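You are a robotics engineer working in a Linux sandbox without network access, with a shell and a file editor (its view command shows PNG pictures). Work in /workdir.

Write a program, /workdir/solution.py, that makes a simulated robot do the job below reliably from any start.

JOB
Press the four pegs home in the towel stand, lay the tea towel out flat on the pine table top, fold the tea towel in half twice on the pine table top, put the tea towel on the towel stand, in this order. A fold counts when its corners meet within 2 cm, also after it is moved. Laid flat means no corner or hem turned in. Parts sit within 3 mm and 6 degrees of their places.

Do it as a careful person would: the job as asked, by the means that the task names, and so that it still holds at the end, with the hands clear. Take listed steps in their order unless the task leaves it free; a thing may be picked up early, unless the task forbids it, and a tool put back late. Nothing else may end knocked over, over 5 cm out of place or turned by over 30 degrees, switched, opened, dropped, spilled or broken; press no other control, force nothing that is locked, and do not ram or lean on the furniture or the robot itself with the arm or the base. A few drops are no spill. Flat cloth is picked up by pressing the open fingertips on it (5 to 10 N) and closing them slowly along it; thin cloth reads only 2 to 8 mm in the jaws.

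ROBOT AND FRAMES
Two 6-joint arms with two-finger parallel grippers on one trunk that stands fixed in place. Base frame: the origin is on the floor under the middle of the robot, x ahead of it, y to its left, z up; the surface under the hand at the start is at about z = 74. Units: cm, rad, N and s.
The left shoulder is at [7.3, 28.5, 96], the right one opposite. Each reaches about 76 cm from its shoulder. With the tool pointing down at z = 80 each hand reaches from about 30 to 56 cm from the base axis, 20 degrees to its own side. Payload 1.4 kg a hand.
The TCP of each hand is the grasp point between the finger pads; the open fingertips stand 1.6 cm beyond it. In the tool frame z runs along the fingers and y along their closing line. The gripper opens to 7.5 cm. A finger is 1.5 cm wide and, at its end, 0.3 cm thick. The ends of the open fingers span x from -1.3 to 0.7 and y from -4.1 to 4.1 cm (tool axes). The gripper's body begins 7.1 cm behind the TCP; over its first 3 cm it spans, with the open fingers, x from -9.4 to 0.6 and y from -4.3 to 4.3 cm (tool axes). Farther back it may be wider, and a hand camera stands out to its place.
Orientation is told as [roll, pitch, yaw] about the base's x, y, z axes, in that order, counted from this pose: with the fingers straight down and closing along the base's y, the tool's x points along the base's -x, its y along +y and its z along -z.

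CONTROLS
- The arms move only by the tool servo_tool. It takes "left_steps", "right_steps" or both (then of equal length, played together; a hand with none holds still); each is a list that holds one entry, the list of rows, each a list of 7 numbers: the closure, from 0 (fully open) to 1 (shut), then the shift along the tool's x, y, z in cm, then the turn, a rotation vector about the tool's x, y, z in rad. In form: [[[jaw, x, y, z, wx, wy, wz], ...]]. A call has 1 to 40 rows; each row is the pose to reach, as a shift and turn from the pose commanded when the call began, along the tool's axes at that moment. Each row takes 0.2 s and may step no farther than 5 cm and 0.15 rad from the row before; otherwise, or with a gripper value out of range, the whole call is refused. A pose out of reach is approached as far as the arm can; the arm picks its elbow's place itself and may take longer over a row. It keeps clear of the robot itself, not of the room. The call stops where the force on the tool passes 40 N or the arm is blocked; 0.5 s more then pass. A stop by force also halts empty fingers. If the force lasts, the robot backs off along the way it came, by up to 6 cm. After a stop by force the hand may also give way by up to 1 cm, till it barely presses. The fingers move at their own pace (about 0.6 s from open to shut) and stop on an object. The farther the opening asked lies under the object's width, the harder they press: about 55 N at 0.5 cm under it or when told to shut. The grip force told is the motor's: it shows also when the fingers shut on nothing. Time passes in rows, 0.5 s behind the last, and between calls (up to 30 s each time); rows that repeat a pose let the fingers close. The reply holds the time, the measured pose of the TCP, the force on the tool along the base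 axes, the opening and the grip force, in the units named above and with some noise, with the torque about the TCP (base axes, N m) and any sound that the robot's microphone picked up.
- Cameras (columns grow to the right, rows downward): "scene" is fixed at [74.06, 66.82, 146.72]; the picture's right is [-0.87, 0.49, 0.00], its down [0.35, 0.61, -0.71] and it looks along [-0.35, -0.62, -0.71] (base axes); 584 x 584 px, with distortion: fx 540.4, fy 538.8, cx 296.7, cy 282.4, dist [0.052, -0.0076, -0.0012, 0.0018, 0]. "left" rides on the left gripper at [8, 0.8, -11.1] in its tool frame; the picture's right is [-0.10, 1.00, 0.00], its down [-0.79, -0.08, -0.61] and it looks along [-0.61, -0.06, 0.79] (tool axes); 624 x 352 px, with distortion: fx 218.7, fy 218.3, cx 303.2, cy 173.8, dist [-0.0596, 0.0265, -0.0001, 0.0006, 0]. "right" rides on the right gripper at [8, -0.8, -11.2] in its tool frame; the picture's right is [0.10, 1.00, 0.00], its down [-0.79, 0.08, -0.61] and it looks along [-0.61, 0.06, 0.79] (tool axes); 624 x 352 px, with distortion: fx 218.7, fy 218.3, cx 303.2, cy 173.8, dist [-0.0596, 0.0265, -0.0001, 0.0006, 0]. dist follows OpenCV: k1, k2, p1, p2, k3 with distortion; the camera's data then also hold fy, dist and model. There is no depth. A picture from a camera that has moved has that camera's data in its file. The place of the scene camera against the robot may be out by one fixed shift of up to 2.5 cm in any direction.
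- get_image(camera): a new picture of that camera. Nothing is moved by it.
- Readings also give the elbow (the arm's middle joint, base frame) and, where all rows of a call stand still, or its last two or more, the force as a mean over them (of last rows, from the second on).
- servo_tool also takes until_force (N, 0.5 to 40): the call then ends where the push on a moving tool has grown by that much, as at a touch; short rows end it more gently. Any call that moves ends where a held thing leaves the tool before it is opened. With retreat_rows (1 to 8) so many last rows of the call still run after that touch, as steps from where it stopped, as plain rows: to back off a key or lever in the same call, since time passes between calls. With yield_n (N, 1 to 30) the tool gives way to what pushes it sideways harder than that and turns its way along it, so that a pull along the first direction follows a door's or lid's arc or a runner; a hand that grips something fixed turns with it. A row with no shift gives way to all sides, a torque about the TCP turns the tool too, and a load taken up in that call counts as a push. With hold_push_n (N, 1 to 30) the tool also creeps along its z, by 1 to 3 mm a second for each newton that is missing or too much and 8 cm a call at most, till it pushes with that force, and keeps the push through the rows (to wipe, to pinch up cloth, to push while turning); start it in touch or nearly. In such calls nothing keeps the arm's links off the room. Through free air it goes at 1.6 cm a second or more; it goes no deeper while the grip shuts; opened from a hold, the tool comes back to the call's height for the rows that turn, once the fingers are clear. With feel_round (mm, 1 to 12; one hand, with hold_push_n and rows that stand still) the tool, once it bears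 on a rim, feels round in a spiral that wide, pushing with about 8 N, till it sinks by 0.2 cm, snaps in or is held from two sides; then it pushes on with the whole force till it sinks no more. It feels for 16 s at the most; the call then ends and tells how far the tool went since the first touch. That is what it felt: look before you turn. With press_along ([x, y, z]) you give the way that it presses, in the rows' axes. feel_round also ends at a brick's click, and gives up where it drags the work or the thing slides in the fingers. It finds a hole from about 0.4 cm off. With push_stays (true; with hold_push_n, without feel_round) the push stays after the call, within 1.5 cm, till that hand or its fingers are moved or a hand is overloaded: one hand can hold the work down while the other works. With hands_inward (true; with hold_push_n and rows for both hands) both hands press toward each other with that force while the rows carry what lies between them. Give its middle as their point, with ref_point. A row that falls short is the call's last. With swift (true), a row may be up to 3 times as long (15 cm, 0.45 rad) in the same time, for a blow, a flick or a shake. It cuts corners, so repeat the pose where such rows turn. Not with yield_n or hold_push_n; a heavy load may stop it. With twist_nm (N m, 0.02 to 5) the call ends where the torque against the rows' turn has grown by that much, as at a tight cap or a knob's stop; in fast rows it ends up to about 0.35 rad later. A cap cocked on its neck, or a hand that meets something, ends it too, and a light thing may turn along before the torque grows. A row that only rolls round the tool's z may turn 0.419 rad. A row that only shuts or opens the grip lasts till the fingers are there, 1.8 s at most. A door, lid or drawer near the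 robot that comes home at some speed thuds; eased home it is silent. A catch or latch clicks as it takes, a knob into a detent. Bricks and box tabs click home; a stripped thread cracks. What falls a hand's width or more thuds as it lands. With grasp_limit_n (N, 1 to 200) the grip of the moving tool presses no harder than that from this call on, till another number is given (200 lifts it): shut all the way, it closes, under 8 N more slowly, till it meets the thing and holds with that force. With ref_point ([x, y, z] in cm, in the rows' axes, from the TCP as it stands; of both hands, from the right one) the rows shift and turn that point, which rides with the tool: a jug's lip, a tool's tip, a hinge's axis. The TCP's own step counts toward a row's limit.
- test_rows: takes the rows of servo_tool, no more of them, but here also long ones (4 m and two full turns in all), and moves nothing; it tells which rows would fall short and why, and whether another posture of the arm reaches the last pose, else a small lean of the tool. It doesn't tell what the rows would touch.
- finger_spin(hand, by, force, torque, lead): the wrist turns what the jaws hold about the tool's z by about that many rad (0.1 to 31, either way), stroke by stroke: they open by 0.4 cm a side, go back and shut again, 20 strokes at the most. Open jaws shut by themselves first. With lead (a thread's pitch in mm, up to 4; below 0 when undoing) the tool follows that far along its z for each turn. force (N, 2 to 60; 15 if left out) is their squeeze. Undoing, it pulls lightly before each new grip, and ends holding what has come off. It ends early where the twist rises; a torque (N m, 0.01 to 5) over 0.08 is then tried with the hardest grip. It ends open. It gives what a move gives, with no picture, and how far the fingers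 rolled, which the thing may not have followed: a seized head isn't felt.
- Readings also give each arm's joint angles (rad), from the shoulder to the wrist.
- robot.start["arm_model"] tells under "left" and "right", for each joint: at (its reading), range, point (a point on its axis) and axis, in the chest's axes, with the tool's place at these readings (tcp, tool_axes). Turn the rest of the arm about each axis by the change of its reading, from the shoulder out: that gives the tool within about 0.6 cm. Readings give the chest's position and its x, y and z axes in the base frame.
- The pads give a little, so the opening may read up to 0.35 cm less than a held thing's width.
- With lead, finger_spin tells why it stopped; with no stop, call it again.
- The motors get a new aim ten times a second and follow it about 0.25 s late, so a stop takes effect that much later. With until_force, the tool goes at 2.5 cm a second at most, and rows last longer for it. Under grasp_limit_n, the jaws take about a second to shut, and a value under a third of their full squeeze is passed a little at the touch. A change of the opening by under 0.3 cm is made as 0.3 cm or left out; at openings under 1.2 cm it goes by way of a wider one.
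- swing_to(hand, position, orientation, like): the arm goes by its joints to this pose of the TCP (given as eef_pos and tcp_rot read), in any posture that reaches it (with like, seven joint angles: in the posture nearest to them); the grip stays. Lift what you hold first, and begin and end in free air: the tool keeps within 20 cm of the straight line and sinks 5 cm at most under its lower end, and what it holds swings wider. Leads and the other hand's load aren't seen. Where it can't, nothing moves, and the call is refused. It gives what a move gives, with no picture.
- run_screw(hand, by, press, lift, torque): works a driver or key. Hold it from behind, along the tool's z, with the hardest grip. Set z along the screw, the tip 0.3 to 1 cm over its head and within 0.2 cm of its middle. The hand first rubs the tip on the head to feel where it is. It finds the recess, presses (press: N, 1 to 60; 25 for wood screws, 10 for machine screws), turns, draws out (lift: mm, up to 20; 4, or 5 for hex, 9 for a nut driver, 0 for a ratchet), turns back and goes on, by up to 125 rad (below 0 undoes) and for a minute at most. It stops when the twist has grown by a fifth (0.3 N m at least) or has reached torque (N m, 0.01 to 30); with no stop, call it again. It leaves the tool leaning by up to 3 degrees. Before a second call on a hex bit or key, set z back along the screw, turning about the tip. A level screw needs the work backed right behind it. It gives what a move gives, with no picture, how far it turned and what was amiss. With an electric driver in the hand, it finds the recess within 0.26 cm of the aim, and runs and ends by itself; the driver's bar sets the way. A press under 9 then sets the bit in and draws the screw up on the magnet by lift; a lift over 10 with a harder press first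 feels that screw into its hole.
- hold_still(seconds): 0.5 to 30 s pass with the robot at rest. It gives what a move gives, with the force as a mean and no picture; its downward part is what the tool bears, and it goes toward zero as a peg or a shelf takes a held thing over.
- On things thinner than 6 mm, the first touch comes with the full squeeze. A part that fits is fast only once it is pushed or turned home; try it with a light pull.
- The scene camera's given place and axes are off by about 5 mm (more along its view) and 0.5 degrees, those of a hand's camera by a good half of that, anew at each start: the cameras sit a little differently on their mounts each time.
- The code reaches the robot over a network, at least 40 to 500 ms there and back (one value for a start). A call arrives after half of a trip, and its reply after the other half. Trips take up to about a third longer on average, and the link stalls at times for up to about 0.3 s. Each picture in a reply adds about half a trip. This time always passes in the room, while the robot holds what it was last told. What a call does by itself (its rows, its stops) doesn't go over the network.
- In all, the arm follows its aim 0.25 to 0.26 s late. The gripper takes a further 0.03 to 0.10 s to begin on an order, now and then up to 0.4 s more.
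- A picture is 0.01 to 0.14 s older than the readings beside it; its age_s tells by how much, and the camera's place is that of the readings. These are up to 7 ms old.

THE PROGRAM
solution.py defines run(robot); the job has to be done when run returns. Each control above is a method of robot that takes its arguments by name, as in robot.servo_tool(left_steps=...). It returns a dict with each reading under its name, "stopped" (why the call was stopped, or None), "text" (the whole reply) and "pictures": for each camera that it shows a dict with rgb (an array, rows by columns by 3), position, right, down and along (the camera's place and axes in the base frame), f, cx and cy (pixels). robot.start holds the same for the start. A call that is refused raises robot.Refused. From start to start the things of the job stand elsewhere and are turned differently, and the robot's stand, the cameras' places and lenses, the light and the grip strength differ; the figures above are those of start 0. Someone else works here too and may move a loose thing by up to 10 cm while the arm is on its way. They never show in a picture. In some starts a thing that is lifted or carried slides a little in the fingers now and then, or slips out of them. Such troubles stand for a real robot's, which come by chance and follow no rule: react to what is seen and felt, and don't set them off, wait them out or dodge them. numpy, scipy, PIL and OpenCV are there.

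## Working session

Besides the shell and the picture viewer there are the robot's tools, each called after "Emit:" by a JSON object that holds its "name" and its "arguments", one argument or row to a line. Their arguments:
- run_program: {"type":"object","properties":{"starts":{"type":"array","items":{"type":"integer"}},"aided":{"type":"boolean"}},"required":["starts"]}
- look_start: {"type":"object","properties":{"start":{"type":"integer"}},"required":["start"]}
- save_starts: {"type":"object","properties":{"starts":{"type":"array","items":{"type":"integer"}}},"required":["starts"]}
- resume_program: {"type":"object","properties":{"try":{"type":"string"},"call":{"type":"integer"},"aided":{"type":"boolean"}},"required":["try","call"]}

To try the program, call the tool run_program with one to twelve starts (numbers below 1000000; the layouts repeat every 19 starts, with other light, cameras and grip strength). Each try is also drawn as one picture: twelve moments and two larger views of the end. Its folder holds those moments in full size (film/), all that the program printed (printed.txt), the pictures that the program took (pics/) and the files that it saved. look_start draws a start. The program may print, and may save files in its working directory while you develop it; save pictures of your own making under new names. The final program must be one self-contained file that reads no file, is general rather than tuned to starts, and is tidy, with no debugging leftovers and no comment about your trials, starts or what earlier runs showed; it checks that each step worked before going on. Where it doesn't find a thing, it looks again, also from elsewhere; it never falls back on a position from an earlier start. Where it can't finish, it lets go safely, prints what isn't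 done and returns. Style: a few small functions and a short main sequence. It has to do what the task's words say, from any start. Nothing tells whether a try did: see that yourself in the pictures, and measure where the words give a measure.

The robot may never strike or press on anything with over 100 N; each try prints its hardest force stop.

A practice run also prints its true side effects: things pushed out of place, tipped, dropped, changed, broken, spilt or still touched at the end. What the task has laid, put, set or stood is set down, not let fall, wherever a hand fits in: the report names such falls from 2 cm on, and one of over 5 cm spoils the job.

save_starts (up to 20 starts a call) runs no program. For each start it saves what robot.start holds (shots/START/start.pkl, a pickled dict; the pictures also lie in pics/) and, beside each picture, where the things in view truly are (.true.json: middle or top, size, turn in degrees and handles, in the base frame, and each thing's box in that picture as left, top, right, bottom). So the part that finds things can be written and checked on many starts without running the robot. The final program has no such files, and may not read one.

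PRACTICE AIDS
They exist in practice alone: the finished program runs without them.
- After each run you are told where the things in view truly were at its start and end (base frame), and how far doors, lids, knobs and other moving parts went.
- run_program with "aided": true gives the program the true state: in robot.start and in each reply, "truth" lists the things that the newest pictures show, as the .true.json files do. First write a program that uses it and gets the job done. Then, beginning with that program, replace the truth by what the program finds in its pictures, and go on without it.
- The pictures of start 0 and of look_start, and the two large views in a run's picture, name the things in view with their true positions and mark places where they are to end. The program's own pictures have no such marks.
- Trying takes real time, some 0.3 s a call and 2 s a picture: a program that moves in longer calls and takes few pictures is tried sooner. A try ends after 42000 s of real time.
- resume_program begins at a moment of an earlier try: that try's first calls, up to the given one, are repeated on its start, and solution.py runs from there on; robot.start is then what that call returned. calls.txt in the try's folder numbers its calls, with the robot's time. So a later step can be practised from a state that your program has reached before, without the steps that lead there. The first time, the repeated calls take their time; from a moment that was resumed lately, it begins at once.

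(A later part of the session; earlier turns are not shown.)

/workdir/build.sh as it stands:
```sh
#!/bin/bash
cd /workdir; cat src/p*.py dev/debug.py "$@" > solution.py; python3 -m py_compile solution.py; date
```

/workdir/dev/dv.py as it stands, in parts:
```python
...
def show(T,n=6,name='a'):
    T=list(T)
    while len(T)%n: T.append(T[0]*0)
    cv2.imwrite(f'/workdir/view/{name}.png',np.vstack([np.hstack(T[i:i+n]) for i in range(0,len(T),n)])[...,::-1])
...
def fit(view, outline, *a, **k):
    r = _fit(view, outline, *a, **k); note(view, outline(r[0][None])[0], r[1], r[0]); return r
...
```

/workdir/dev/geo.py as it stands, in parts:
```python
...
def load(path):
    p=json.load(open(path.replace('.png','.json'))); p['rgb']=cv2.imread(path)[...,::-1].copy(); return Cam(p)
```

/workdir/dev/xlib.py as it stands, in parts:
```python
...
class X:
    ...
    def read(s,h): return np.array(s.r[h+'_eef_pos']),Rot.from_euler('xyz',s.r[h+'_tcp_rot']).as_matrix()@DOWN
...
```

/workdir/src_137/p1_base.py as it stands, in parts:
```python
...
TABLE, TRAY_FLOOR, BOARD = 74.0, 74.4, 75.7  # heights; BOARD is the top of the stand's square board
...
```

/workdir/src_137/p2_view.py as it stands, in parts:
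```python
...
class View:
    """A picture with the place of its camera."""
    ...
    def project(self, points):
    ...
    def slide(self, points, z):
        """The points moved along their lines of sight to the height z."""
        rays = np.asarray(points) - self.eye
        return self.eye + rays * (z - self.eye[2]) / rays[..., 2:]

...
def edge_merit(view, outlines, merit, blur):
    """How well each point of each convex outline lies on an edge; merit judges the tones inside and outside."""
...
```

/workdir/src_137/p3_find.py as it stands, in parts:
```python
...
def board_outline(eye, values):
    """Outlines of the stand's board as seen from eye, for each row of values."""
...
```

```bash
cd /workdir; ls runs/137*; ls runs/137*/pics 2>/dev/null | head -0; d=$(ls -d runs/137*294*); echo $d; ls $d/pics | grep scene | tail -5; grep -h 'stand again' runs/13[3-7]*/log.txt runs/13[3-7]*/*/log.txt 2>/dev/null | head -40; cat src/p2_view.py
```

```text
runs/137_start287:
calls.txt
data.jsonl
film
film.png
fits.pk
log.txt
pics
printed.txt
solution.py
v001_scene.pkl
v002_right.pkl
v003_right.pkl
v004_left.pkl
v005_left.pkl
v006_scene.pkl
v007_scene.pkl
v008_right.pkl
v009_right.pkl
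v010_right.pkl
v011_scene.pkl
v012_left.pkl
v013_left.pkl
v014_left.pkl
v015_left.pkl
v016_left.pkl
v017_left.pkl
v018_left.pkl
v019_scene.pkl
v020_right.pkl
v021_right.pkl
v022_right.pkl
v023_scene.pkl
v024_left.pkl
v025_left.pkl
v026_left.pkl
v027_left.pkl
v028_left.pkl
v029_left.pkl
v030_left.pkl
v031_scene.pkl
v032_right.pkl
v033_right.pkl
v034_right.pkl
v035_scene.pkl
v036_left.pkl
v037_left.pkl
v038_left.pkl
v039_left.pkl
v040_left.pkl
v041_left.pkl
v042_left.pkl
v043_scene.pkl
v044_right.pkl
v045_right.pkl
v046_right.pkl
v047_right.pkl
v048_scene.pkl
v049_left.pkl
v050_left.pkl
v051_left.pkl
v052_left.pkl
v053_left.pkl
v054_left.pkl
v055_left.pkl
v056_right.pkl
v057_right.pkl
v058_right.pkl
v059_scene.pkl
v060_scene.pkl
v061_right.pkl
v062_right.pkl
v063_right.pkl
v064_scene.pkl
v065_scene.pkl
v066_right.pkl
v067_scene.pkl
v068_scene.pkl
v069_right.pkl
v070_scene.pkl
v071_right.pkl
v072_scene.pkl
v073_scene.pkl
v074_scene.pkl
v075_scene.pkl
v076_left.pkl
v077_scene.pkl
v078_scene.pkl
v079_left.pkl
v080_scene.pkl
v081_left.pkl
v082_scene.pkl
v083_right.pkl
v084_scene.pkl
v085_scene.pkl
v086_right.pkl
v087_right.pkl
v088_right.pkl
v089_scene.pkl
v090_scene.pkl
v091_right.pkl
v092_scene.pkl
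v093_scene.pkl
v094_right.pkl
v095_scene.pkl
v096_scene.pkl
v097_right.pkl
v098_scene.pkl
v099_right.pkl
v100_scene.pkl
v101_scene.pkl
v102_scene.pkl
v103_scene.pkl
v104_left.pkl
v105_scene.pkl
v106_scene.pkl
v107_left.pkl
v108_scene.pkl
v109_left.pkl
v110_left.pkl
v111_right.pkl
v112_left.pkl
v113_right.pkl
v114_left.pkl
v115_right.pkl
v116_scene.pkl
v117_scene.pkl
v118_scene.pkl
v119_scene.pkl
v120_right.pkl
v121_left.pkl
v122_scene.pkl
v123_scene.pkl
v124_scene.pkl
v125_scene.pkl
v126_scene.pkl
v127_scene.pkl
v128_scene.pkl
v129_scene.pkl
v130_right.pkl
v131_scene.pkl
v132_scene.pkl
v133_right.pkl
v134_scene.pkl
v135_right.pkl
v136_right.pkl
v137_left.pkl
v138_left.pkl
v139_scene.pkl
v140_left.pkl
v141_right.pkl
v142_left.pkl
v143_scene.pkl
v144_scene.pkl
v145_right.pkl
v146_scene.pkl
v147_scene.pkl
v148_right.pkl
v149_left.pkl
v150_scene.pkl
v151_scene.pkl
v152_scene.pkl
v153_scene.pkl
v154_scene.pkl
v155_scene.pkl
v156_scene.pkl
v157_left.pkl
v158_left.pkl
v159_scene.pkl
v160_scene.pkl
v161_left.pkl
v162_scene.pkl
v163_scene.pkl
v164_left.pkl
v165_scene.pkl
v166_scene.pkl
v167_left.pkl
v168_scene.pkl
v169_scene.pkl
v170_left.pkl
v171_scene.pkl
v172_scene.pkl
v173_left.pkl
v174_scene.pkl
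v175_left.pkl
v176_left.pkl
v177_scene.pkl
v178_left.pkl
v179_scene.pkl
v180_scene.pkl
v181_left.pkl
v182_left.pkl
v183_scene.pkl
v184_scene.pkl

runs/137_start288:
calls.txt
data.jsonl
film
film.png
fits.pk
log.txt
pics
printed.txt
solution.py
v001_scene.pkl
v002_right.pkl
v003_right.pkl
v004_left.pkl
v005_left.pkl
v006_scene.pkl
v007_scene.pkl
v008_right.pkl
v009_right.pkl
v010_right.pkl
v011_scene.pkl
v012_left.pkl
v013_left.pkl
v014_left.pkl
v015_left.pkl
v016_left.pkl
v017_left.pkl
v018_left.pkl
v019_scene.pkl
v020_right.pkl
v021_right.pkl
v022_right.pkl
v023_scene.pkl
v024_left.pkl
v025_left.pkl
v026_left.pkl
v027_left.pkl
v028_left.pkl
v029_left.pkl
v030_left.pkl
v031_scene.pkl
v032_right.pkl
v033_right.pkl
v034_right.pkl
v035_scene.pkl
v036_left.pkl
v037_left.pkl
v038_left.pkl
v039_left.pkl
v040_left.pkl
v041_left.pkl
v042_left.pkl
v043_scene.pkl
v044_right.pkl
v045_right.pkl
v046_right.pkl
v047_right.pkl
v048_scene.pkl
v049_left.pkl
v050_left.pkl
v051_left.pkl
v052_left.pkl
v053_left.pkl
v054_left.pkl
v055_left.pkl
v056_right.pkl
v057_right.pkl
v058_right.pkl
v059_scene.pkl
v060_scene.pkl
v061_right.pkl
v062_right.pkl
v063_right.pkl
v064_scene.pkl
v065_scene.pkl
v066_right.pkl
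v067_scene.pkl
v068_scene.pkl
v069_right.pkl
v070_scene.pkl
v071_scene.pkl
v072_right.pkl
v073_scene.pkl
v074_scene.pkl
v075_right.pkl
v076_scene.pkl
v077_scene.pkl
v078_right.pkl
v079_scene.pkl
v080_right.pkl
v081_scene.pkl
v082_scene.pkl
v083_scene.pkl
v084_scene.pkl
v085_left.pkl
v086_scene.pkl
v087_scene.pkl
v088_left.pkl
v089_scene.pkl
v090_left.pkl
v091_scene.pkl
v092_right.pkl
v093_scene.pkl
v094_scene.pkl
v095_right.pkl
v096_right.pkl
v097_right.pkl
v098_scene.pkl
v099_scene.pkl
v100_right.pkl
v101_scene.pkl
v102_scene.pkl
v103_right.pkl
v104_scene.pkl
v105_right.pkl
v106_scene.pkl
v107_scene.pkl
v108_scene.pkl
v109_scene.pkl
v110_left.pkl
v111_scene.pkl
v112_scene.pkl
v113_left.pkl
v114_scene.pkl
v115_left.pkl
v116_left.pkl
v117_right.pkl
v118_left.pkl
v119_right.pkl
v120_left.pkl
v121_right.pkl
v122_left.pkl
v123_right.pkl
v124_scene.pkl
v125_scene.pkl
v126_scene.pkl
v127_scene.pkl
v128_right.pkl
v129_left.pkl
v130_scene.pkl
v131_scene.pkl
v132_scene.pkl
v133_scene.pkl
v134_scene.pkl
v135_scene.pkl
v136_scene.pkl
v137_scene.pkl
v138_right.pkl
v139_scene.pkl
v140_scene.pkl
v141_right.pkl
v142_scene.pkl
v143_right.pkl
v144_right.pkl
v145_left.pkl
v146_left.pkl
v147_scene.pkl
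v148_left.pkl
v149_right.pkl
v150_left.pkl
v151_scene.pkl
v152_scene.pkl
v153_right.pkl
v154_scene.pkl
v155_scene.pkl
v156_right.pkl
v157_left.pkl
v158_scene.pkl
v159_scene.pkl
v160_scene.pkl
v161_scene.pkl
v162_scene.pkl
v163_scene.pkl
v164_scene.pkl
v165_left.pkl
v166_left.pkl
v167_scene.pkl
v168_scene.pkl
v169_left.pkl
v170_scene.pkl
v171_scene.pkl
v172_left.pkl
v173_scene.pkl
v174_left.pkl
v175_left.pkl
v176_scene.pkl
v177_left.pkl
v178_scene.pkl
v179_scene.pkl
v180_left.pkl
v181_left.pkl
v182_scene.pkl
v183_scene.pkl

runs/137_start289:
calls.txt
data.jsonl
film
film.png
fits.pk
log.txt
pics
printed.txt
solution.py
v001_scene.pkl
v002_right.pkl
v003_right.pkl
v004_left.pkl
v005_left.pkl
v006_scene.pkl
v007_scene.pkl
v008_right.pkl
v009_right.pkl
v010_right.pkl
v011_scene.pkl
v012_left.pkl
v013_left.pkl
v014_left.pkl
v015_left.pkl
v016_left.pkl
v017_left.pkl
v018_left.pkl
v019_left.pkl
v020_scene.pkl
v021_right.pkl
v022_right.pkl
v023_right.pkl
v024_scene.pkl
v025_left.pkl
v026_left.pkl
v027_left.pkl
v028_left.pkl
v029_left.pkl
v030_left.pkl
v031_left.pkl
v032_left.pkl
v033_left.pkl
v034_left.pkl
v035_scene.pkl
v036_right.pkl
v037_right.pkl
v038_right.pkl
v039_scene.pkl
v040_left.pkl
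v041_left.pkl
v042_left.pkl
v043_left.pkl
v044_left.pkl
v045_left.pkl
v046_left.pkl
v047_scene.pkl
v048_right.pkl
v049_right.pkl
v050_right.pkl
v051_right.pkl
v052_scene.pkl
v053_left.pkl
v054_left.pkl
v055_left.pkl
v056_left.pkl
v057_left.pkl
v058_left.pkl
v059_left.pkl
v060_right.pkl
v061_right.pkl
v062_right.pkl
v063_scene.pkl
v064_scene.pkl
v065_right.pkl
v066_right.pkl
v067_right.pkl
v068_scene.pkl
v069_scene.pkl
v070_right.pkl
v071_scene.pkl
v072_scene.pkl
v073_right.pkl
v074_scene.pkl
v075_right.pkl
v076_scene.pkl
v077_scene.pkl
v078_scene.pkl
v079_scene.pkl
v080_left.pkl
v081_scene.pkl
v082_scene.pkl
v083_left.pkl
v084_scene.pkl
v085_scene.pkl
v086_left.pkl
v087_scene.pkl
v088_left.pkl
v089_scene.pkl
v090_scene.pkl
v091_scene.pkl
v092_right.pkl
v093_right.pkl
v094_scene.pkl
v095_scene.pkl
v096_right.pkl
v097_scene.pkl
v098_scene.pkl
v099_right.pkl
v100_scene.pkl
v101_scene.pkl
v102_right.pkl
v103_scene.pkl
v104_right.pkl
v105_scene.pkl
v106_scene.pkl
v107_scene.pkl
v108_scene.pkl
v109_left.pkl
v110_scene.pkl
v111_scene.pkl
v112_left.pkl
v113_scene.pkl
v114_scene.pkl
v115_left.pkl
v116_scene.pkl
v117_left.pkl
v118_left.pkl
v119_right.pkl
v120_left.pkl
v121_right.pkl
v122_left.pkl
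v123_right.pkl
v124_scene.pkl
v125_scene.pkl
v126_scene.pkl
v127_scene.pkl
v128_right.pkl
v129_left.pkl
v130_scene.pkl
v131_scene.pkl
v132_scene.pkl
v133_scene.pkl
v134_scene.pkl
v135_scene.pkl
v136_scene.pkl
v137_scene.pkl
v138_right.pkl
v139_scene.pkl
v140_scene.pkl
v141_right.pkl
v142_scene.pkl
v143_right.pkl
v144_right.pkl
v145_left.pkl
v146_left.pkl
v147_scene.pkl
v148_left.pkl
v149_right.pkl
v150_left.pkl
v151_scene.pkl
v152_scene.pkl
v153_right.pkl
v154_scene.pkl
v155_scene.pkl
v156_right.pkl
v157_left.pkl
v158_scene.pkl
v159_scene.pkl
v160_scene.pkl
v161_scene.pkl
v162_scene.pkl
v163_scene.pkl
v164_scene.pkl
v165_left.pkl
v166_left.pkl
v167_scene.pkl
v168_scene.pkl
v169_left.pkl
v170_scene.pkl
v171_scene.pkl
v172_left.pkl
v173_scene.pkl
v174_scene.pkl
v175_left.pkl
v176_scene.pkl
v177_scene.pkl
v178_left.pkl
v179_scene.pkl
v180_scene.pkl
v181_left.pkl
v182_scene.pkl
v183_left.pkl
v184_left.pkl
v185_scene.pkl
v186_left.pkl
v187_scene.pkl
v188_scene.pkl
v189_left.pkl
v190_left.pkl
v191_scene.pkl
v192_scene.pkl

runs/137_start290:
calls.txt
data.jsonl
film
film.png
fits.pk
log.txt
pics
printed.txt
solution.py
v001_scene.pkl
v002_right.pkl
v003_right.pkl
v004_left.pkl
v005_left.pkl
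v006_scene.pkl
v007_scene.pkl
v008_right.pkl
v009_right.pkl
v010_right.pkl
v011_scene.pkl
v012_left.pkl
v013_left.pkl
v014_left.pkl
v015_left.pkl
v016_left.pkl
v017_left.pkl
v018_left.pkl
v019_scene.pkl
v020_right.pkl
v021_right.pkl
v022_right.pkl
v023_scene.pkl
v024_left.pkl
v025_left.pkl
v026_left.pkl
v027_left.pkl
v028_left.pkl
v029_left.pkl
v030_left.pkl
v031_scene.pkl
v032_right.pkl
v033_right.pkl
v034_right.pkl
v035_scene.pkl
v036_left.pkl
v037_left.pkl
v038_left.pkl
v039_left.pkl
v040_left.pkl
v041_left.pkl
v042_left.pkl
v043_scene.pkl
v044_right.pkl
v045_right.pkl
v046_right.pkl
v047_right.pkl
v048_scene.pkl
v049_left.pkl
v050_left.pkl
v051_left.pkl
v052_left.pkl
v053_left.pkl
v054_left.pkl
v055_left.pkl
v056_left.pkl
v057_right.pkl
v058_right.pkl
v059_right.pkl
v060_scene.pkl
v061_scene.pkl
v062_right.pkl
v063_right.pkl
v064_scene.pkl
v065_scene.pkl
v066_right.pkl
v067_scene.pkl
v068_scene.pkl
v069_right.pkl
v070_scene.pkl
v071_right.pkl
v072_scene.pkl
v073_scene.pkl
v074_scene.pkl
v075_scene.pkl
v076_left.pkl
v077_scene.pkl
v078_scene.pkl
v079_left.pkl
v080_scene.pkl
v081_scene.pkl
v082_left.pkl
v083_scene.pkl
v084_left.pkl
v085_scene.pkl
v086_scene.pkl
v087_scene.pkl
v088_right.pkl
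v089_right.pkl
v090_scene.pkl
v091_scene.pkl
v092_right.pkl
v093_scene.pkl
v094_scene.pkl
v095_right.pkl
v096_scene.pkl
v097_scene.pkl
v098_right.pkl
v099_scene.pkl
v100_right.pkl
v101_scene.pkl
v102_scene.pkl
v103_scene.pkl
v104_scene.pkl
v105_left.pkl
v106_scene.pkl
v107_scene.pkl
v108_left.pkl
v109_scene.pkl
v110_left.pkl
v111_left.pkl
v112_right.pkl
v113_left.pkl
v114_right.pkl
v115_left.pkl
v116_right.pkl
v117_scene.pkl
v118_scene.pkl
v119_scene.pkl
v120_scene.pkl
v121_right.pkl
v122_left.pkl
v123_scene.pkl
v124_scene.pkl
v125_scene.pkl
v126_scene.pkl
v127_scene.pkl
v128_scene.pkl
v129_scene.pkl
v130_scene.pkl
v131_scene.pkl
v132_right.pkl
v133_scene.pkl
v134_scene.pkl
v135_right.pkl
v136_scene.pkl
v137_scene.pkl
v138_right.pkl
v139_scene.pkl
v140_right.pkl
v141_right.pkl
v142_left.pkl
v143_left.pkl
v144_scene.pkl
v145_left.pkl
v146_right.pkl
v147_left.pkl
v148_scene.pkl
v149_scene.pkl
v150_right.pkl
v151_scene.pkl
v152_scene.pkl
v153_right.pkl
v154_left.pkl
v155_scene.pkl
v156_scene.pkl
v157_scene.pkl
v158_scene.pkl
v159_scene.pkl
v160_scene.pkl
v161_scene.pkl
v162_left.pkl
v163_left.pkl
v164_scene.pkl
v165_scene.pkl
v166_scene.pkl
v167_left.pkl
v168_scene.pkl
v169_scene.pkl
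v170_left.pkl
v171_scene.pkl
v172_left.pkl
v173_left.pkl
v174_scene.pkl
v175_left.pkl
v176_scene.pkl
v177_scene.pkl
v178_left.pkl
v179_left.pkl
v180_scene.pkl
v181_scene.pkl

runs/137_start291:
calls.txt
data.jsonl
film
film.png
fits.pk
log.txt
pics
printed.txt
solution.py
v001_scene.pkl
v002_right.pkl
v003_right.pkl
v004_left.pkl
v005_left.pkl
v006_scene.pkl
v007_scene.pkl
v008_right.pkl
v009_right.pkl
v010_right.pkl
v011_scene.pkl
v012_left.pkl
v013_left.pkl
v014_left.pkl
v015_left.pkl
v016_left.pkl
v017_left.pkl
v018_left.pkl
v019_left.pkl
v020_scene.pkl
v021_right.pkl
v022_right.pkl
v023_right.pkl
v024_scene.pkl
v025_left.pkl
v026_left.pkl
v027_left.pkl
v028_left.pkl
v029_left.pkl
v030_left.pkl
v031_left.pkl
v032_scene.pkl
v033_right.pkl
v034_right.pkl
v035_right.pkl
v036_scene.pkl
v037_left.pkl
v038_left.pkl
v039_left.pkl
v040_left.pkl
v041_left.pkl
v042_left.pkl
v043_left.pkl
v044_scene.pkl
v045_right.pkl
v046_right.pkl
v047_right.pkl
v048_right.pkl
v049_scene.pkl
v050_left.pkl
v051_left.pkl
v052_left.pkl
v053_left.pkl
v054_left.pkl
v055_left.pkl
v056_left.pkl
v057_right.pkl
v058_right.pkl
v059_right.pkl
v060_scene.pkl
v061_scene.pkl
v062_right.pkl
v063_right.pkl
v064_scene.pkl
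v065_scene.pkl
v066_right.pkl
v067_scene.pkl
v068_scene.pkl
v069_right.pkl
v070_scene.pkl
v071_right.pkl
v072_scene.pkl
v073_scene.pkl
v074_scene.pkl
v075_scene.pkl
v076_left.pkl
v077_scene.pkl
v078_scene.pkl
v079_left.pkl
v080_scene.pkl
v081_left.pkl
v082_scene.pkl
v083_right.pkl
v084_scene.pkl
v085_scene.pkl
v086_right.pkl
v087_right.pkl
v088_right.pkl
v089_scene.pkl
v090_scene.pkl
v091_right.pkl
v092_scene.pkl
v093_scene.pkl
v094_right.pkl
v095_scene.pkl
v096_scene.pkl
v097_right.pkl
v098_scene.pkl
v099_right.pkl
v100_scene.pkl
v101_scene.pkl
v102_scene.pkl
v103_scene.pkl
v104_left.pkl
v105_scene.pkl
v106_scene.pkl
v107_left.pkl
v108_scene.pkl
v109_left.pkl
v110_left.pkl
v111_right.pkl
v112_left.pkl
v113_right.pkl
v114_left.pkl
v115_right.pkl
v116_scene.pkl
v117_scene.pkl
v118_scene.pkl
v119_scene.pkl
v120_right.pkl
v121_left.pkl
v122_scene.pkl
v123_scene.pkl
v124_scene.pkl
v125_scene.pkl
v126_scene.pkl
v127_scene.pkl
v128_scene.pkl
v129_scene.pkl
v130_right.pkl
v131_scene.pkl
v132_scene.pkl
v133_right.pkl
v134_scene.pkl
v135_right.pkl
v136_right.pkl
v137_left.pkl
v138_left.pkl
v139_scene.pkl
v140_left.pkl
v141_right.pkl
v142_left.pkl
v143_scene.pkl
v144_scene.pkl
v145_right.pkl
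v146_scene.pkl
v147_scene.pkl
v148_right.pkl
v149_left.pkl
v150_scene.pkl
v151_scene.pkl
v152_scene.pkl
v153_scene.pkl
v154_scene.pkl
v155_scene.pkl
v156_scene.pkl
v157_left.pkl
v158_left.pkl
v159_scene.pkl
v160_scene.pkl
v161_left.pkl
v162_scene.pkl
v163_scene.pkl
v164_left.pkl
v165_scene.pkl
v166_left.pkl
v167_left.pkl
v168_scene.pkl
v169_left.pkl
v170_scene.pkl
v171_scene.pkl
v172_left.pkl
v173_left.pkl
v174_scene.pkl
v175_scene.pkl

runs/137_start292:
calls.txt
data.jsonl
film
film.png
fits.pk
log.txt
pics
printed.txt
solution.py
v001_scene.pkl
v002_right.pkl
v003_right.pkl
v004_left.pkl
v005_left.pkl
v006_scene.pkl
v007_scene.pkl
v008_right.pkl
v009_right.pkl
v010_right.pkl
v011_scene.pkl
v012_left.pkl
v013_left.pkl
v014_left.pkl
v015_left.pkl
v016_left.pkl
v017_left.pkl
v018_left.pkl
v019_scene.pkl
v020_right.pkl
v021_right.pkl
v022_right.pkl
v023_scene.pkl
v024_left.pkl
v025_left.pkl
v026_left.pkl
v027_left.pkl
v028_left.pkl
v029_left.pkl
v030_left.pkl
v031_scene.pkl
v032_right.pkl
v033_right.pkl
v034_right.pkl
v035_scene.pkl
v036_left.pkl
v037_left.pkl
v038_left.pkl
v039_left.pkl
v040_left.pkl
v041_left.pkl
v042_left.pkl
v043_scene.pkl
v044_right.pkl
v045_right.pkl
v046_right.pkl
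v047_right.pkl
v048_scene.pkl
v049_left.pkl
v050_left.pkl
v051_left.pkl
v052_left.pkl
v053_left.pkl
v054_left.pkl
v055_left.pkl
v056_right.pkl
v057_right.pkl
v058_right.pkl
v059_scene.pkl
v060_scene.pkl
v061_right.pkl
v062_right.pkl
v063_scene.pkl
v064_scene.pkl
v065_right.pkl
v066_scene.pkl
v067_scene.pkl
< truncated lines 1048-1697 >
...2_scene.pkl
v113_scene.pkl
v114_right.pkl
v115_left.pkl
v116_scene.pkl
v117_scene.pkl
v118_scene.pkl
v119_scene.pkl
v120_scene.pkl
v121_scene.pkl
v122_scene.pkl
v123_scene.pkl
v124_right.pkl
v125_scene.pkl
v126_scene.pkl
v127_right.pkl
v128_scene.pkl
v129_right.pkl
v130_right.pkl
v131_left.pkl
v132_left.pkl
v133_scene.pkl
v134_left.pkl
v135_right.pkl
v136_left.pkl
v137_scene.pkl
v138_scene.pkl
v139_right.pkl
v140_scene.pkl
v141_scene.pkl
v142_right.pkl
v143_left.pkl
v144_scene.pkl
v145_scene.pkl
v146_scene.pkl
v147_scene.pkl
v148_scene.pkl
v149_scene.pkl
v150_scene.pkl
v151_left.pkl
v152_left.pkl
v153_scene.pkl
v154_scene.pkl
v155_left.pkl
v156_scene.pkl
v157_scene.pkl
v158_left.pkl
v159_scene.pkl
v160_scene.pkl
v161_left.pkl
v162_scene.pkl
v163_left.pkl
v164_left.pkl
v165_scene.pkl
v166_left.pkl
v167_scene.pkl
v168_scene.pkl
v169_left.pkl
v170_left.pkl
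v171_scene.pkl
v172_scene.pkl

runs/137_start296:
calls.txt
data.jsonl
film
film.png
fits.pk
log.txt
pics
printed.txt
solution.py
v001_scene.pkl
v002_right.pkl
v003_right.pkl
v004_left.pkl
v005_left.pkl
v006_scene.pkl
v007_scene.pkl
v008_right.pkl
v009_right.pkl
v010_right.pkl
v011_scene.pkl
v012_left.pkl
v013_left.pkl
v014_left.pkl
v015_left.pkl
v016_left.pkl
v017_left.pkl
v018_left.pkl
v019_left.pkl
v020_scene.pkl
v021_right.pkl
v022_right.pkl
v023_right.pkl
v024_scene.pkl
v025_left.pkl
v026_left.pkl
v027_left.pkl
v028_left.pkl
v029_left.pkl
v030_left.pkl
v031_left.pkl
v032_scene.pkl
v033_right.pkl
v034_right.pkl
v035_right.pkl
v036_scene.pkl
v037_left.pkl
v038_left.pkl
v039_left.pkl
v040_left.pkl
v041_left.pkl
v042_left.pkl
v043_left.pkl
v044_scene.pkl
v045_right.pkl
v046_right.pkl
v047_right.pkl
v048_right.pkl
v049_scene.pkl
v050_left.pkl
v051_left.pkl
v052_left.pkl
v053_left.pkl
v054_left.pkl
v055_left.pkl
v056_left.pkl
v057_right.pkl
v058_right.pkl
v059_right.pkl
v060_scene.pkl
v061_scene.pkl
v062_right.pkl
v063_right.pkl
v064_scene.pkl
v065_scene.pkl
v066_right.pkl
v067_scene.pkl
v068_scene.pkl
v069_right.pkl
v070_scene.pkl
v071_right.pkl
v072_scene.pkl
v073_scene.pkl
v074_scene.pkl
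v075_scene.pkl
v076_left.pkl
v077_scene.pkl
v078_scene.pkl
v079_left.pkl
v080_scene.pkl
v081_left.pkl
v082_scene.pkl
v083_scene.pkl
v084_scene.pkl
v085_right.pkl
v086_right.pkl
v087_scene.pkl
v088_scene.pkl
v089_right.pkl
v090_scene.pkl
v091_scene.pkl
v092_right.pkl
v093_scene.pkl
v094_scene.pkl
v095_right.pkl
v096_scene.pkl
v097_right.pkl
v098_scene.pkl
v099_scene.pkl
v100_scene.pkl
v101_scene.pkl
v102_left.pkl
v103_scene.pkl
v104_scene.pkl
v105_left.pkl
v106_scene.pkl
v107_left.pkl
v108_left.pkl
v109_right.pkl
v110_left.pkl
v111_right.pkl
v112_left.pkl
v113_right.pkl
v114_scene.pkl
v115_scene.pkl
v116_scene.pkl
v117_scene.pkl
v118_right.pkl
v119_left.pkl
v120_scene.pkl
v121_scene.pkl
v122_scene.pkl
v123_scene.pkl
v124_scene.pkl
v125_scene.pkl
v126_scene.pkl
v127_scene.pkl
v128_right.pkl
v129_scene.pkl
v130_scene.pkl
v131_right.pkl
v132_scene.pkl
v133_right.pkl
v134_right.pkl
v135_left.pkl
v136_left.pkl
v137_scene.pkl
v138_left.pkl
v139_right.pkl
v140_left.pkl
v141_scene.pkl
v142_scene.pkl
v143_right.pkl
v144_scene.pkl
v145_scene.pkl
v146_right.pkl
v147_left.pkl
v148_scene.pkl
v149_scene.pkl
v150_scene.pkl
v151_scene.pkl
v152_scene.pkl
v153_scene.pkl
v154_scene.pkl
v155_left.pkl
v156_left.pkl
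v157_scene.pkl
v158_scene.pkl
v159_left.pkl
v160_scene.pkl
v161_scene.pkl
v162_left.pkl
v163_scene.pkl
v164_left.pkl
v165_left.pkl
v166_scene.pkl
v167_left.pkl
v168_scene.pkl
v169_scene.pkl
v170_left.pkl
v171_left.pkl
v172_scene.pkl
v173_scene.pkl

runs/137_start297:
calls.txt
data.jsonl
film
film.png
fits.pk
log.txt
pics
printed.txt
solution.py
v001_scene.pkl
v002_right.pkl
v003_right.pkl
v004_left.pkl
v005_left.pkl
v006_scene.pkl
v007_scene.pkl
v008_right.pkl
v009_right.pkl
v010_right.pkl
v011_scene.pkl
v012_left.pkl
v013_left.pkl
v014_left.pkl
v015_left.pkl
v016_left.pkl
v017_left.pkl
v018_left.pkl
v019_scene.pkl
v020_right.pkl
v021_right.pkl
v022_right.pkl
v023_scene.pkl
v024_left.pkl
v025_left.pkl
v026_left.pkl
v027_left.pkl
v028_left.pkl
v029_left.pkl
v030_left.pkl
v031_left.pkl
v032_scene.pkl
v033_right.pkl
v034_right.pkl
v035_right.pkl
v036_scene.pkl
v037_left.pkl
v038_left.pkl
v039_left.pkl
v040_left.pkl
v041_left.pkl
v042_left.pkl
v043_left.pkl
v044_scene.pkl
v045_right.pkl
v046_right.pkl
v047_right.pkl
v048_right.pkl
v049_scene.pkl
v050_left.pkl
v051_left.pkl
v052_left.pkl
v053_left.pkl
v054_left.pkl
v055_left.pkl
v056_left.pkl
v057_right.pkl
v058_right.pkl
v059_right.pkl
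v060_scene.pkl
v061_scene.pkl
v062_right.pkl
v063_right.pkl
v064_scene.pkl
v065_scene.pkl
v066_right.pkl
v067_scene.pkl
v068_scene.pkl
v069_right.pkl
v070_scene.pkl
v071_right.pkl
v072_scene.pkl
v073_scene.pkl
v074_scene.pkl
v075_scene.pkl
v076_left.pkl
v077_scene.pkl
v078_scene.pkl
v079_left.pkl
v080_scene.pkl
v081_scene.pkl
v082_left.pkl
v083_scene.pkl
v084_left.pkl
v085_scene.pkl
v086_scene.pkl
v087_scene.pkl
v088_right.pkl
v089_right.pkl
v090_scene.pkl
v091_scene.pkl
v092_right.pkl
v093_scene.pkl
v094_scene.pkl
v095_right.pkl
v096_scene.pkl
v097_right.pkl
v098_scene.pkl
v099_scene.pkl
v100_scene.pkl
v101_scene.pkl
v102_left.pkl
v103_scene.pkl
v104_scene.pkl
v105_left.pkl
v106_scene.pkl
v107_left.pkl
v108_left.pkl
v109_right.pkl
v110_left.pkl
v111_right.pkl
v112_scene.pkl
v113_scene.pkl
v114_scene.pkl
v115_scene.pkl
v116_right.pkl
v117_left.pkl
v118_scene.pkl
v119_scene.pkl
v120_scene.pkl
v121_scene.pkl
v122_scene.pkl
v123_scene.pkl
v124_scene.pkl
v125_scene.pkl
v126_right.pkl
v127_scene.pkl
v128_scene.pkl
v129_right.pkl
v130_scene.pkl
v131_right.pkl
v132_right.pkl
v133_left.pkl
v134_left.pkl
v135_scene.pkl
v136_left.pkl
v137_right.pkl
v138_left.pkl
v139_scene.pkl
v140_scene.pkl
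v141_right.pkl
v142_scene.pkl
v143_scene.pkl
v144_right.pkl
v145_left.pkl
v146_scene.pkl
v147_scene.pkl
v148_scene.pkl
v149_scene.pkl
v150_scene.pkl
v151_scene.pkl
v152_scene.pkl
v153_left.pkl
v154_left.pkl
v155_scene.pkl
v156_scene.pkl
v157_left.pkl
v158_scene.pkl
v159_scene.pkl
v160_left.pkl
v161_scene.pkl
v162_left.pkl
v163_left.pkl
v164_scene.pkl
v165_left.pkl
v166_scene.pkl
v167_scene.pkl
v168_left.pkl
v169_left.pkl
v170_scene.pkl
v171_scene.pkl

runs/137_start298:
calls.txt
data.jsonl
film
film.png
fits.pk
log.txt
pics
printed.txt
solution.py
v001_scene.pkl
v002_right.pkl
v003_right.pkl
v004_left.pkl
v005_left.pkl
v006_scene.pkl
v007_scene.pkl
v008_right.pkl
v009_right.pkl
v010_right.pkl
v011_scene.pkl
v012_left.pkl
v013_left.pkl
v014_left.pkl
v015_left.pkl
v016_left.pkl
v017_left.pkl
v018_left.pkl
v019_scene.pkl
v020_right.pkl
v021_right.pkl
v022_right.pkl
v023_scene.pkl
v024_left.pkl
v025_left.pkl
v026_left.pkl
v027_left.pkl
v028_left.pkl
v029_left.pkl
v030_left.pkl
v031_left.pkl
v032_scene.pkl
v033_right.pkl
v034_right.pkl
v035_right.pkl
v036_scene.pkl
v037_left.pkl
v038_left.pkl
v039_left.pkl
v040_left.pkl
v041_left.pkl
v042_left.pkl
v043_left.pkl
v044_scene.pkl
v045_right.pkl
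v046_right.pkl
v047_right.pkl
v048_right.pkl
v049_scene.pkl
v050_left.pkl
v051_left.pkl
v052_left.pkl
v053_left.pkl
v054_left.pkl
v055_left.pkl
v056_left.pkl
v057_right.pkl
v058_right.pkl
v059_right.pkl
v060_scene.pkl
v061_scene.pkl
v062_right.pkl
v063_right.pkl
v064_scene.pkl
v065_scene.pkl
v066_right.pkl
v067_scene.pkl
v068_scene.pkl
v069_right.pkl
v070_scene.pkl
v071_right.pkl
v072_scene.pkl
v073_scene.pkl
v074_scene.pkl
v075_scene.pkl
v076_left.pkl
v077_scene.pkl
v078_scene.pkl
v079_left.pkl
v080_scene.pkl
v081_left.pkl
v082_scene.pkl
v083_scene.pkl
v084_scene.pkl
v085_right.pkl
v086_right.pkl
v087_scene.pkl
v088_scene.pkl
v089_right.pkl
v090_scene.pkl
v091_scene.pkl
v092_right.pkl
v093_scene.pkl
v094_right.pkl
v095_scene.pkl
v096_scene.pkl
v097_scene.pkl
v098_scene.pkl
v099_left.pkl
v100_scene.pkl
v101_scene.pkl
v102_left.pkl
v103_scene.pkl
v104_left.pkl
v105_left.pkl
v106_right.pkl
v107_left.pkl
v108_right.pkl
v109_scene.pkl
v110_scene.pkl
v111_scene.pkl
v112_scene.pkl
v113_right.pkl
v114_left.pkl
v115_scene.pkl
v116_scene.pkl
v117_scene.pkl
v118_scene.pkl
v119_scene.pkl
v120_scene.pkl
v121_scene.pkl
v122_scene.pkl
v123_scene.pkl
v124_right.pkl
v125_scene.pkl
v126_scene.pkl
v127_right.pkl
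v128_scene.pkl
v129_right.pkl
v130_right.pkl
v131_left.pkl
v132_left.pkl
v133_scene.pkl
v134_left.pkl
v135_right.pkl
v136_left.pkl
v137_scene.pkl
v138_scene.pkl
v139_right.pkl
v140_scene.pkl
v141_scene.pkl
v142_right.pkl
v143_left.pkl
v144_scene.pkl
v145_scene.pkl
v146_scene.pkl
v147_scene.pkl
v148_scene.pkl
v149_scene.pkl
v150_scene.pkl
v151_left.pkl
v152_left.pkl
v153_scene.pkl
v154_scene.pkl
v155_scene.pkl
v156_left.pkl
v157_scene.pkl
v158_scene.pkl
v159_left.pkl
v160_scene.pkl
v161_left.pkl
v162_left.pkl
v163_scene.pkl
v164_left.pkl
v165_scene.pkl
v166_scene.pkl
v167_left.pkl
v168_left.pkl
v169_scene.pkl
v170_scene.pkl
runs/137_start294
831_scene.png
844_scene.json
844_scene.png
845_scene.json
845_scene.png
 843.1 c629 p171 stand again [50.36, 33.67, -6.69] [50.37, 33.68, -6.71]
 941.1 c610 p164 stand again [51.41, 29.73, 14.96] [51.41, 29.72, 15.03]
 804.8 c623 p170 stand again [52.13, 34.71, 18.61] [52.13, 34.73, 18.54]
 800.7 c614 p164 stand again [51.52, 41.63, -13.15] [51.52, 41.64, -13.11]
 918.0 c626 p168 stand again [50.79, 34.19, 24.96] None
 779.3 c617 p167 stand again [49.41, 41.46, 15.93] [49.4, 41.43, 16.05]
 853.9 c589 p162 stand again [51.63, 26.85, -21.22] [51.63, 26.85, -21.21]
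1449.1 c902 p243 stand again [51.92, 41.42, -14.31] [52.13, 41.51, -13.51]
1221.7 c825 p220 stand again [49.46, 34.07, 15.94] [50.06, 34.06, 16.06]
 890.5 c662 p178 stand again [51.03, 35.91, 22.63] [51.01, 35.89, 22.74]
 794.7 c632 p171 stand again [47.82, 27.17, -3.42] [47.83, 27.16, -3.4]
 796.0 c645 p177 stand again [50.01, 41.41, 8.73] [50.02, 41.39, 8.64]
 798.2 c629 p176 stand again [51.3, 34.15, 24.15] [51.03, 34.12, 24.44]
 949.4 c677 p185 stand again [52.5, 24.23, -26.11] [52.55, 24.31, -26.42]
 790.5 c640 p174 stand again [49.1, 34.51, 21.32] [49.11, 34.5, 21.33]
 789.4 c623 p168 stand again [50.3, 33.83, -6.85] [50.3, 33.82, -6.9]
 838.8 c648 p176 stand again [48.96, 41.62, 16.14] [48.96, 41.63, 16.14]
 772.4 c620 p167 stand again [50.15, 29.8, 18.36] [50.18, 29.8, 18.49]
1267.6 c786 p208 stand again [49.74, 35.59, -4.76] [45.27, 36.05, -5.72]
 756.2 c614 p165 stand again [51.55, 29.95, 15.52] [51.53, 29.95, 15.45]
 899.4 c610 p166 stand again [52.03, 37.73, -10.8] [52.02, 37.71, -10.83]
 830.8 c615 p164 stand again [51.99, 34.64, 19.08] [51.98, 34.63, 19.06]
 754.3 c597 p163 stand again [51.24, 26.69, -20.8] [51.25, 26.7, -21.01]


# ---------------------------------------------------------------- pictures

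class View:
    """A picture with the place of its camera."""

    def __init__(self, picture):
        self.rgb = picture["rgb"].astype(np.float32)
        self.eye = np.array(picture["position"], float)
        self.axes = np.array([picture[k] for k in ("right", "down", "along")], float)
        self.focal, self.middle = np.array([picture["f"], picture["fy"]]), np.array([picture["cx"], picture["cy"]])
        self.dist = picture["dist"]
        self.hidden = np.zeros(self.rgb.shape[:2], np.uint8)

    def corrected(self, error, shift=0.0):
        view, (eye, axes) = copy.copy(self), moved(error, self.eye, self.axes.T)
        view.eye, view.axes = eye + shift, axes.T
        return view

    def project(self, points):
        local = (np.asarray(points) - self.eye) @ self.axes.T
        depth = np.maximum(local[..., 2], 1e-3)
        x, y = np.clip(local[..., 0] / depth, -3, 3), np.clip(local[..., 1] / depth, -3, 3)
        k1, k2, p1, p2, k3 = self.dist
        r2 = np.minimum(x * x + y * y, 3.5)
        gain = 1 + r2 * (k1 + r2 * (k2 + r2 * k3))
        u = x * gain + 2 * p1 * x * y + p2 * (r2 + 2 * x * x)
        v = y * gain + 2 * p2 * x * y + p1 * (r2 + 2 * y * y)
        return np.stack([u, v], -1) * self.focal + self.middle

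    def slide(self, points, z):
        """The points moved along their lines of sight to the height z."""
        rays = np.asarray(points) - self.eye
        return self.eye + rays * (z - self.eye[2]) / rays[..., 2:]

    def hide(self, points, margin=7):
        """Marks the convex hull of the points as not to be looked at."""
        hull = cv2.convexHull(np.round(self.project(points)).astype(np.int32))
        cv2.fillConvexPoly(self.hidden, hull, 1)
        cv2.polylines(self.hidden, [hull], True, 1, margin)

    def tones(self, blur):
        """The blurred colours over the brightness around them; not a number where hidden."""
        around = cv2.blur(cv2.blur(self.rgb.mean(2), (31, 31)), (31, 31)) + 20
        tones = cv2.GaussianBlur(self.rgb, (0, 0), blur) / around[..., None]
        tones[self.hidden > 0] = np.nan
        return tones


def sample(image, pixels):
    pixels = pixels.astype(np.float32)
    return cv2.remap(image, pixels[..., 0], pixels[..., 1], cv2.INTER_LINEAR, borderValue=(np.nan,) * 4)


def edge_merit(view, outlines, merit, blur):
    """How well each point of each convex outline lies on an edge; merit judges the tones inside and outside."""
    pixels, tones = view.project(outlines), view.tones(blur)
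    outward = unit(np.gradient(pixels, axis=1)[..., ::-1] * [1, -1])
    sense = np.sign(((pixels - pixels.mean(1, keepdims=True)) * outward).sum((1, 2)))
    outward *= 1.4 * blur * sense[:, None, None]
    return np.nan_to_num(merit(sample(tones, pixels - outward), sample(tones, pixels + outward)))


def search(score, guess, spread, blur, count):
    """Searches guess +- spread for the values with the best score, in ever less blur. Gives them and their score."""
    guess, spread = np.array(guess, float), np.array(spread, float)
    tries = guess + spread * RANDOM.uniform(-1, 1, (count, len(guess)))
    for width in np.geomspace(blur, 0.8, 9):
        scores = score(tries, width)
        best = tries[np.argsort(-scores)[:24]]
        pick = RANDOM.integers(0, len(best), (3, 600))
        tries = best[pick[0] // 2] + 0.6 * (best[pick[1]] - best[pick[2]])
        tries += 0.008 * width * spread * RANDOM.normal(size=tries.shape)
        tries = np.clip(np.r_[best, tries], guess - spread, guess + spread)
    return best[0], scores.max()


def fit(view, outline, merit, guess, spread, blur=2.0, count=3000):
    """The values within guess +- spread whose outline lies best on edges, and their merit."""
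    return search(lambda v, width: edge_merit(view, outline(v), merit, width).mean(1), guess, spread, blur, count)


def black_inside(inside, outside):
    return np.tanh(np.maximum(0.8 - inside.sum(-1) / (outside.sum(-1) + 1e-3), 0) / 0.3)


def browner_inside(inside, outside):
    return np.tanh((outside - inside) @ [-0.1, 0.6, 0.5] / 0.2)


def not_red(tones):
    red, green, _ = np.moveaxis(tones / (tones.sum(-1, keepdims=True) + 0.1), -1, 0)
    return np.clip((0.2 - red + green) / 0.05, 0, 1)


def table_inside(inside, outside):
    return np.tanh((inside - outside).sum(-1) / 0.8) * not_red(inside)


def any_edge(inside, outside):
    return np.tanh(norm(outside - inside) / 0.4)
```

```bash
cd /workdir; cat > /tmp/a.py <<'E'
import sys,pickle,numpy as np,cv2,glob
src=''.join(open(f'src/{n}.py').read() for n in ['p1_base','p2_view','p3_find'])
log=lambda *a:None
exec(src)
import __main__
fs=sorted(glob.glob('runs/137_start294/v20[5-9]_scene.pkl'))
print(fs)
v=pickle.load(open(fs[-1],'rb')) if 0 else None
class U(pickle.Unpickler):
    def find_class(s,m,n):
        if n=='View': return View
        return super().find_class(m,n)
for f in fs:
    o=U(open(f,'rb')).load(); print(f,type(o), list(o.keys()) if isinstance(o,dict) else '')
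E
python3 /tmp/a.py; sed -n 1,30p dev/fin2.py; cat dev/c.sh
```

```text
['runs/137_start294/v205_scene.pkl', 'runs/137_start294/v208_scene.pkl']
runs/137_start294/v205_scene.pkl <class 'dict'> ['rgb', 'eye', 'axes', 'focal', 'middle', 'dist', 'hidden', 'truth', 'clock']
runs/137_start294/v208_scene.pkl <class 'dict'> ['rgb', 'eye', 'axes', 'focal', 'middle', 'dist', 'hidden', 'truth', 'clock']
exec(open('/workdir/dev/dv.py').read())
import os; T=[]
for r in sys.argv[1:]:
    d='/workdir/runs/'+r
    f=sorted(glob.glob(d+'/pics/*scene.png'))[-1]; p=json.load(open(f[:-3]+'json')); p['rgb']=cv2.imread(f)[...,::-1]; v=View(p)
    z=BOARD+.6; size=int(os.environ.get("S",330)); half=14
    rim,sure=towel_rim([v],np.array([52,32,z]),26,0.2); c=(rim.min(0)+rim.max(0))/2
    s=np.linspace(half,-half,size); g=c+np.stack([*np.meshgrid(s,s,indexing='ij'),np.zeros((size,size))],-1)
    px=v.project(g).astype(np.float32); im=cv2.remap(v.rgb,px[...,0],px[...,1],cv2.INTER_CUBIC)
    im=np.clip(im+1.5*(im-cv2.GaussianBlur(im,(0,0),12)),0,255).astype(np.uint8)
    cv2.line(im,(8,size-8),(8+int(2*size/2/half),size-8),(0,90,255),2)
    cv2.putText(im,d[-3:],(3,13),0,0.45,(0,90,255),1,cv2.LINE_AA); T.append(im)
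show(T,int(os.environ.get("C",3)))
#!/bin/bash
# c.sh ["experiment body"]: build src + diagnostics (+ resume experiment)
cd /workdir
if [ -n "$1" ]; then sed -n '1,/^    return cell/p' dev/clib.py > dev/var.py; printf 'def experiment(robot):\n    %s\n' "$1" >> dev/var.py; ./build.sh dev/spy.py dev/var.py; else ./build.sh dev/spy.py; fi
```

```bash
cd /workdir; cat > /tmp/a.py <<'E'
exec(open('/workdir/dev/dv.py').read())
import pickle
def L(f):
    o=pickle.load(open(f,'rb')); v=View.__new__(View); v.__dict__.update(o); v.rgb=v.rgb.astype(np.float32); return v
T=[]
for n in (205,208):
    v=L(f'/workdir/runs/137_start294/v{n}_scene.pkl')
    im=v.rgb.clip(0,255).astype(np.uint8).copy()
    for k in range(6):
        g=[54,32,BOARD,0]
        o=partial(board_outline,v.eye)
        f,_=fit(v,o,browner_inside,g,[17,24,0,47],blur=6,count=9000)
        for b in (4,2): f,m=fit(v,o,browner_inside,f,[2.5,2.5,3,5],b)
        print(n,f.round(2),round(m,2), np.round(v.slide(f[:3],BOARD),2))
    for st,c in (([49.74,35.59,BOARD,-4.76],(0,255,0)),([45.27,36.05,BOARD,-5.72],(0,0,255))):
        P=board_outline(v.eye,np.array([st]))
        print('  merit',edge_merit(v,P,browner_inside,1).mean())
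        for p in v.project(P)[0]: cv2.circle(im,tuple(np.round(p).astype(int)),1,c,-1)
    T.append(im[200:584,80:464])
show(T,2)
E
python3 /tmp/a.py
```

```text
205 [49.8  34.75 76.24 -4.73] 0.84 [49.77 35.58 75.7 ]
205 [49.78 34.72 76.26 -4.78] 0.84 [49.75 35.58 75.7 ]
205 [49.79 34.68 76.29 -4.76] 0.84 [49.75 35.59 75.7 ]
205 [49.8  34.72 76.26 -4.72] 0.84 [49.77 35.58 75.7 ]
205 [49.78 34.58 76.34 -4.78] 0.84 [49.74 35.57 75.7 ]
205 [49.78 34.69 76.28 -4.67] 0.84 [49.74 35.58 75.7 ]
  merit 0.8413924979384589
  merit 0.34062585724129885
208 [45.55 32.88 77.79 -5.68] 0.45 [45.31 36.1  75.7 ]
208 [45.56 32.67 77.92 -5.47] 0.45 [45.3  36.08 75.7 ]
208 [45.58 32.67 77.92 -5.51] 0.45 [45.32 36.08 75.7 ]
208 [45.55 32.34 78.1  -5.68] 0.44 [45.27 36.03 75.7 ]
208 [45.55 32.52 77.98 -5.6 ] 0.45 [45.29 36.03 75.7 ]
208 [45.55 32.56 77.98 -5.65] 0.45 [45.28 36.07 75.7 ]
  merit 0.5587533046617824
  merit 0.43844102905644533
```

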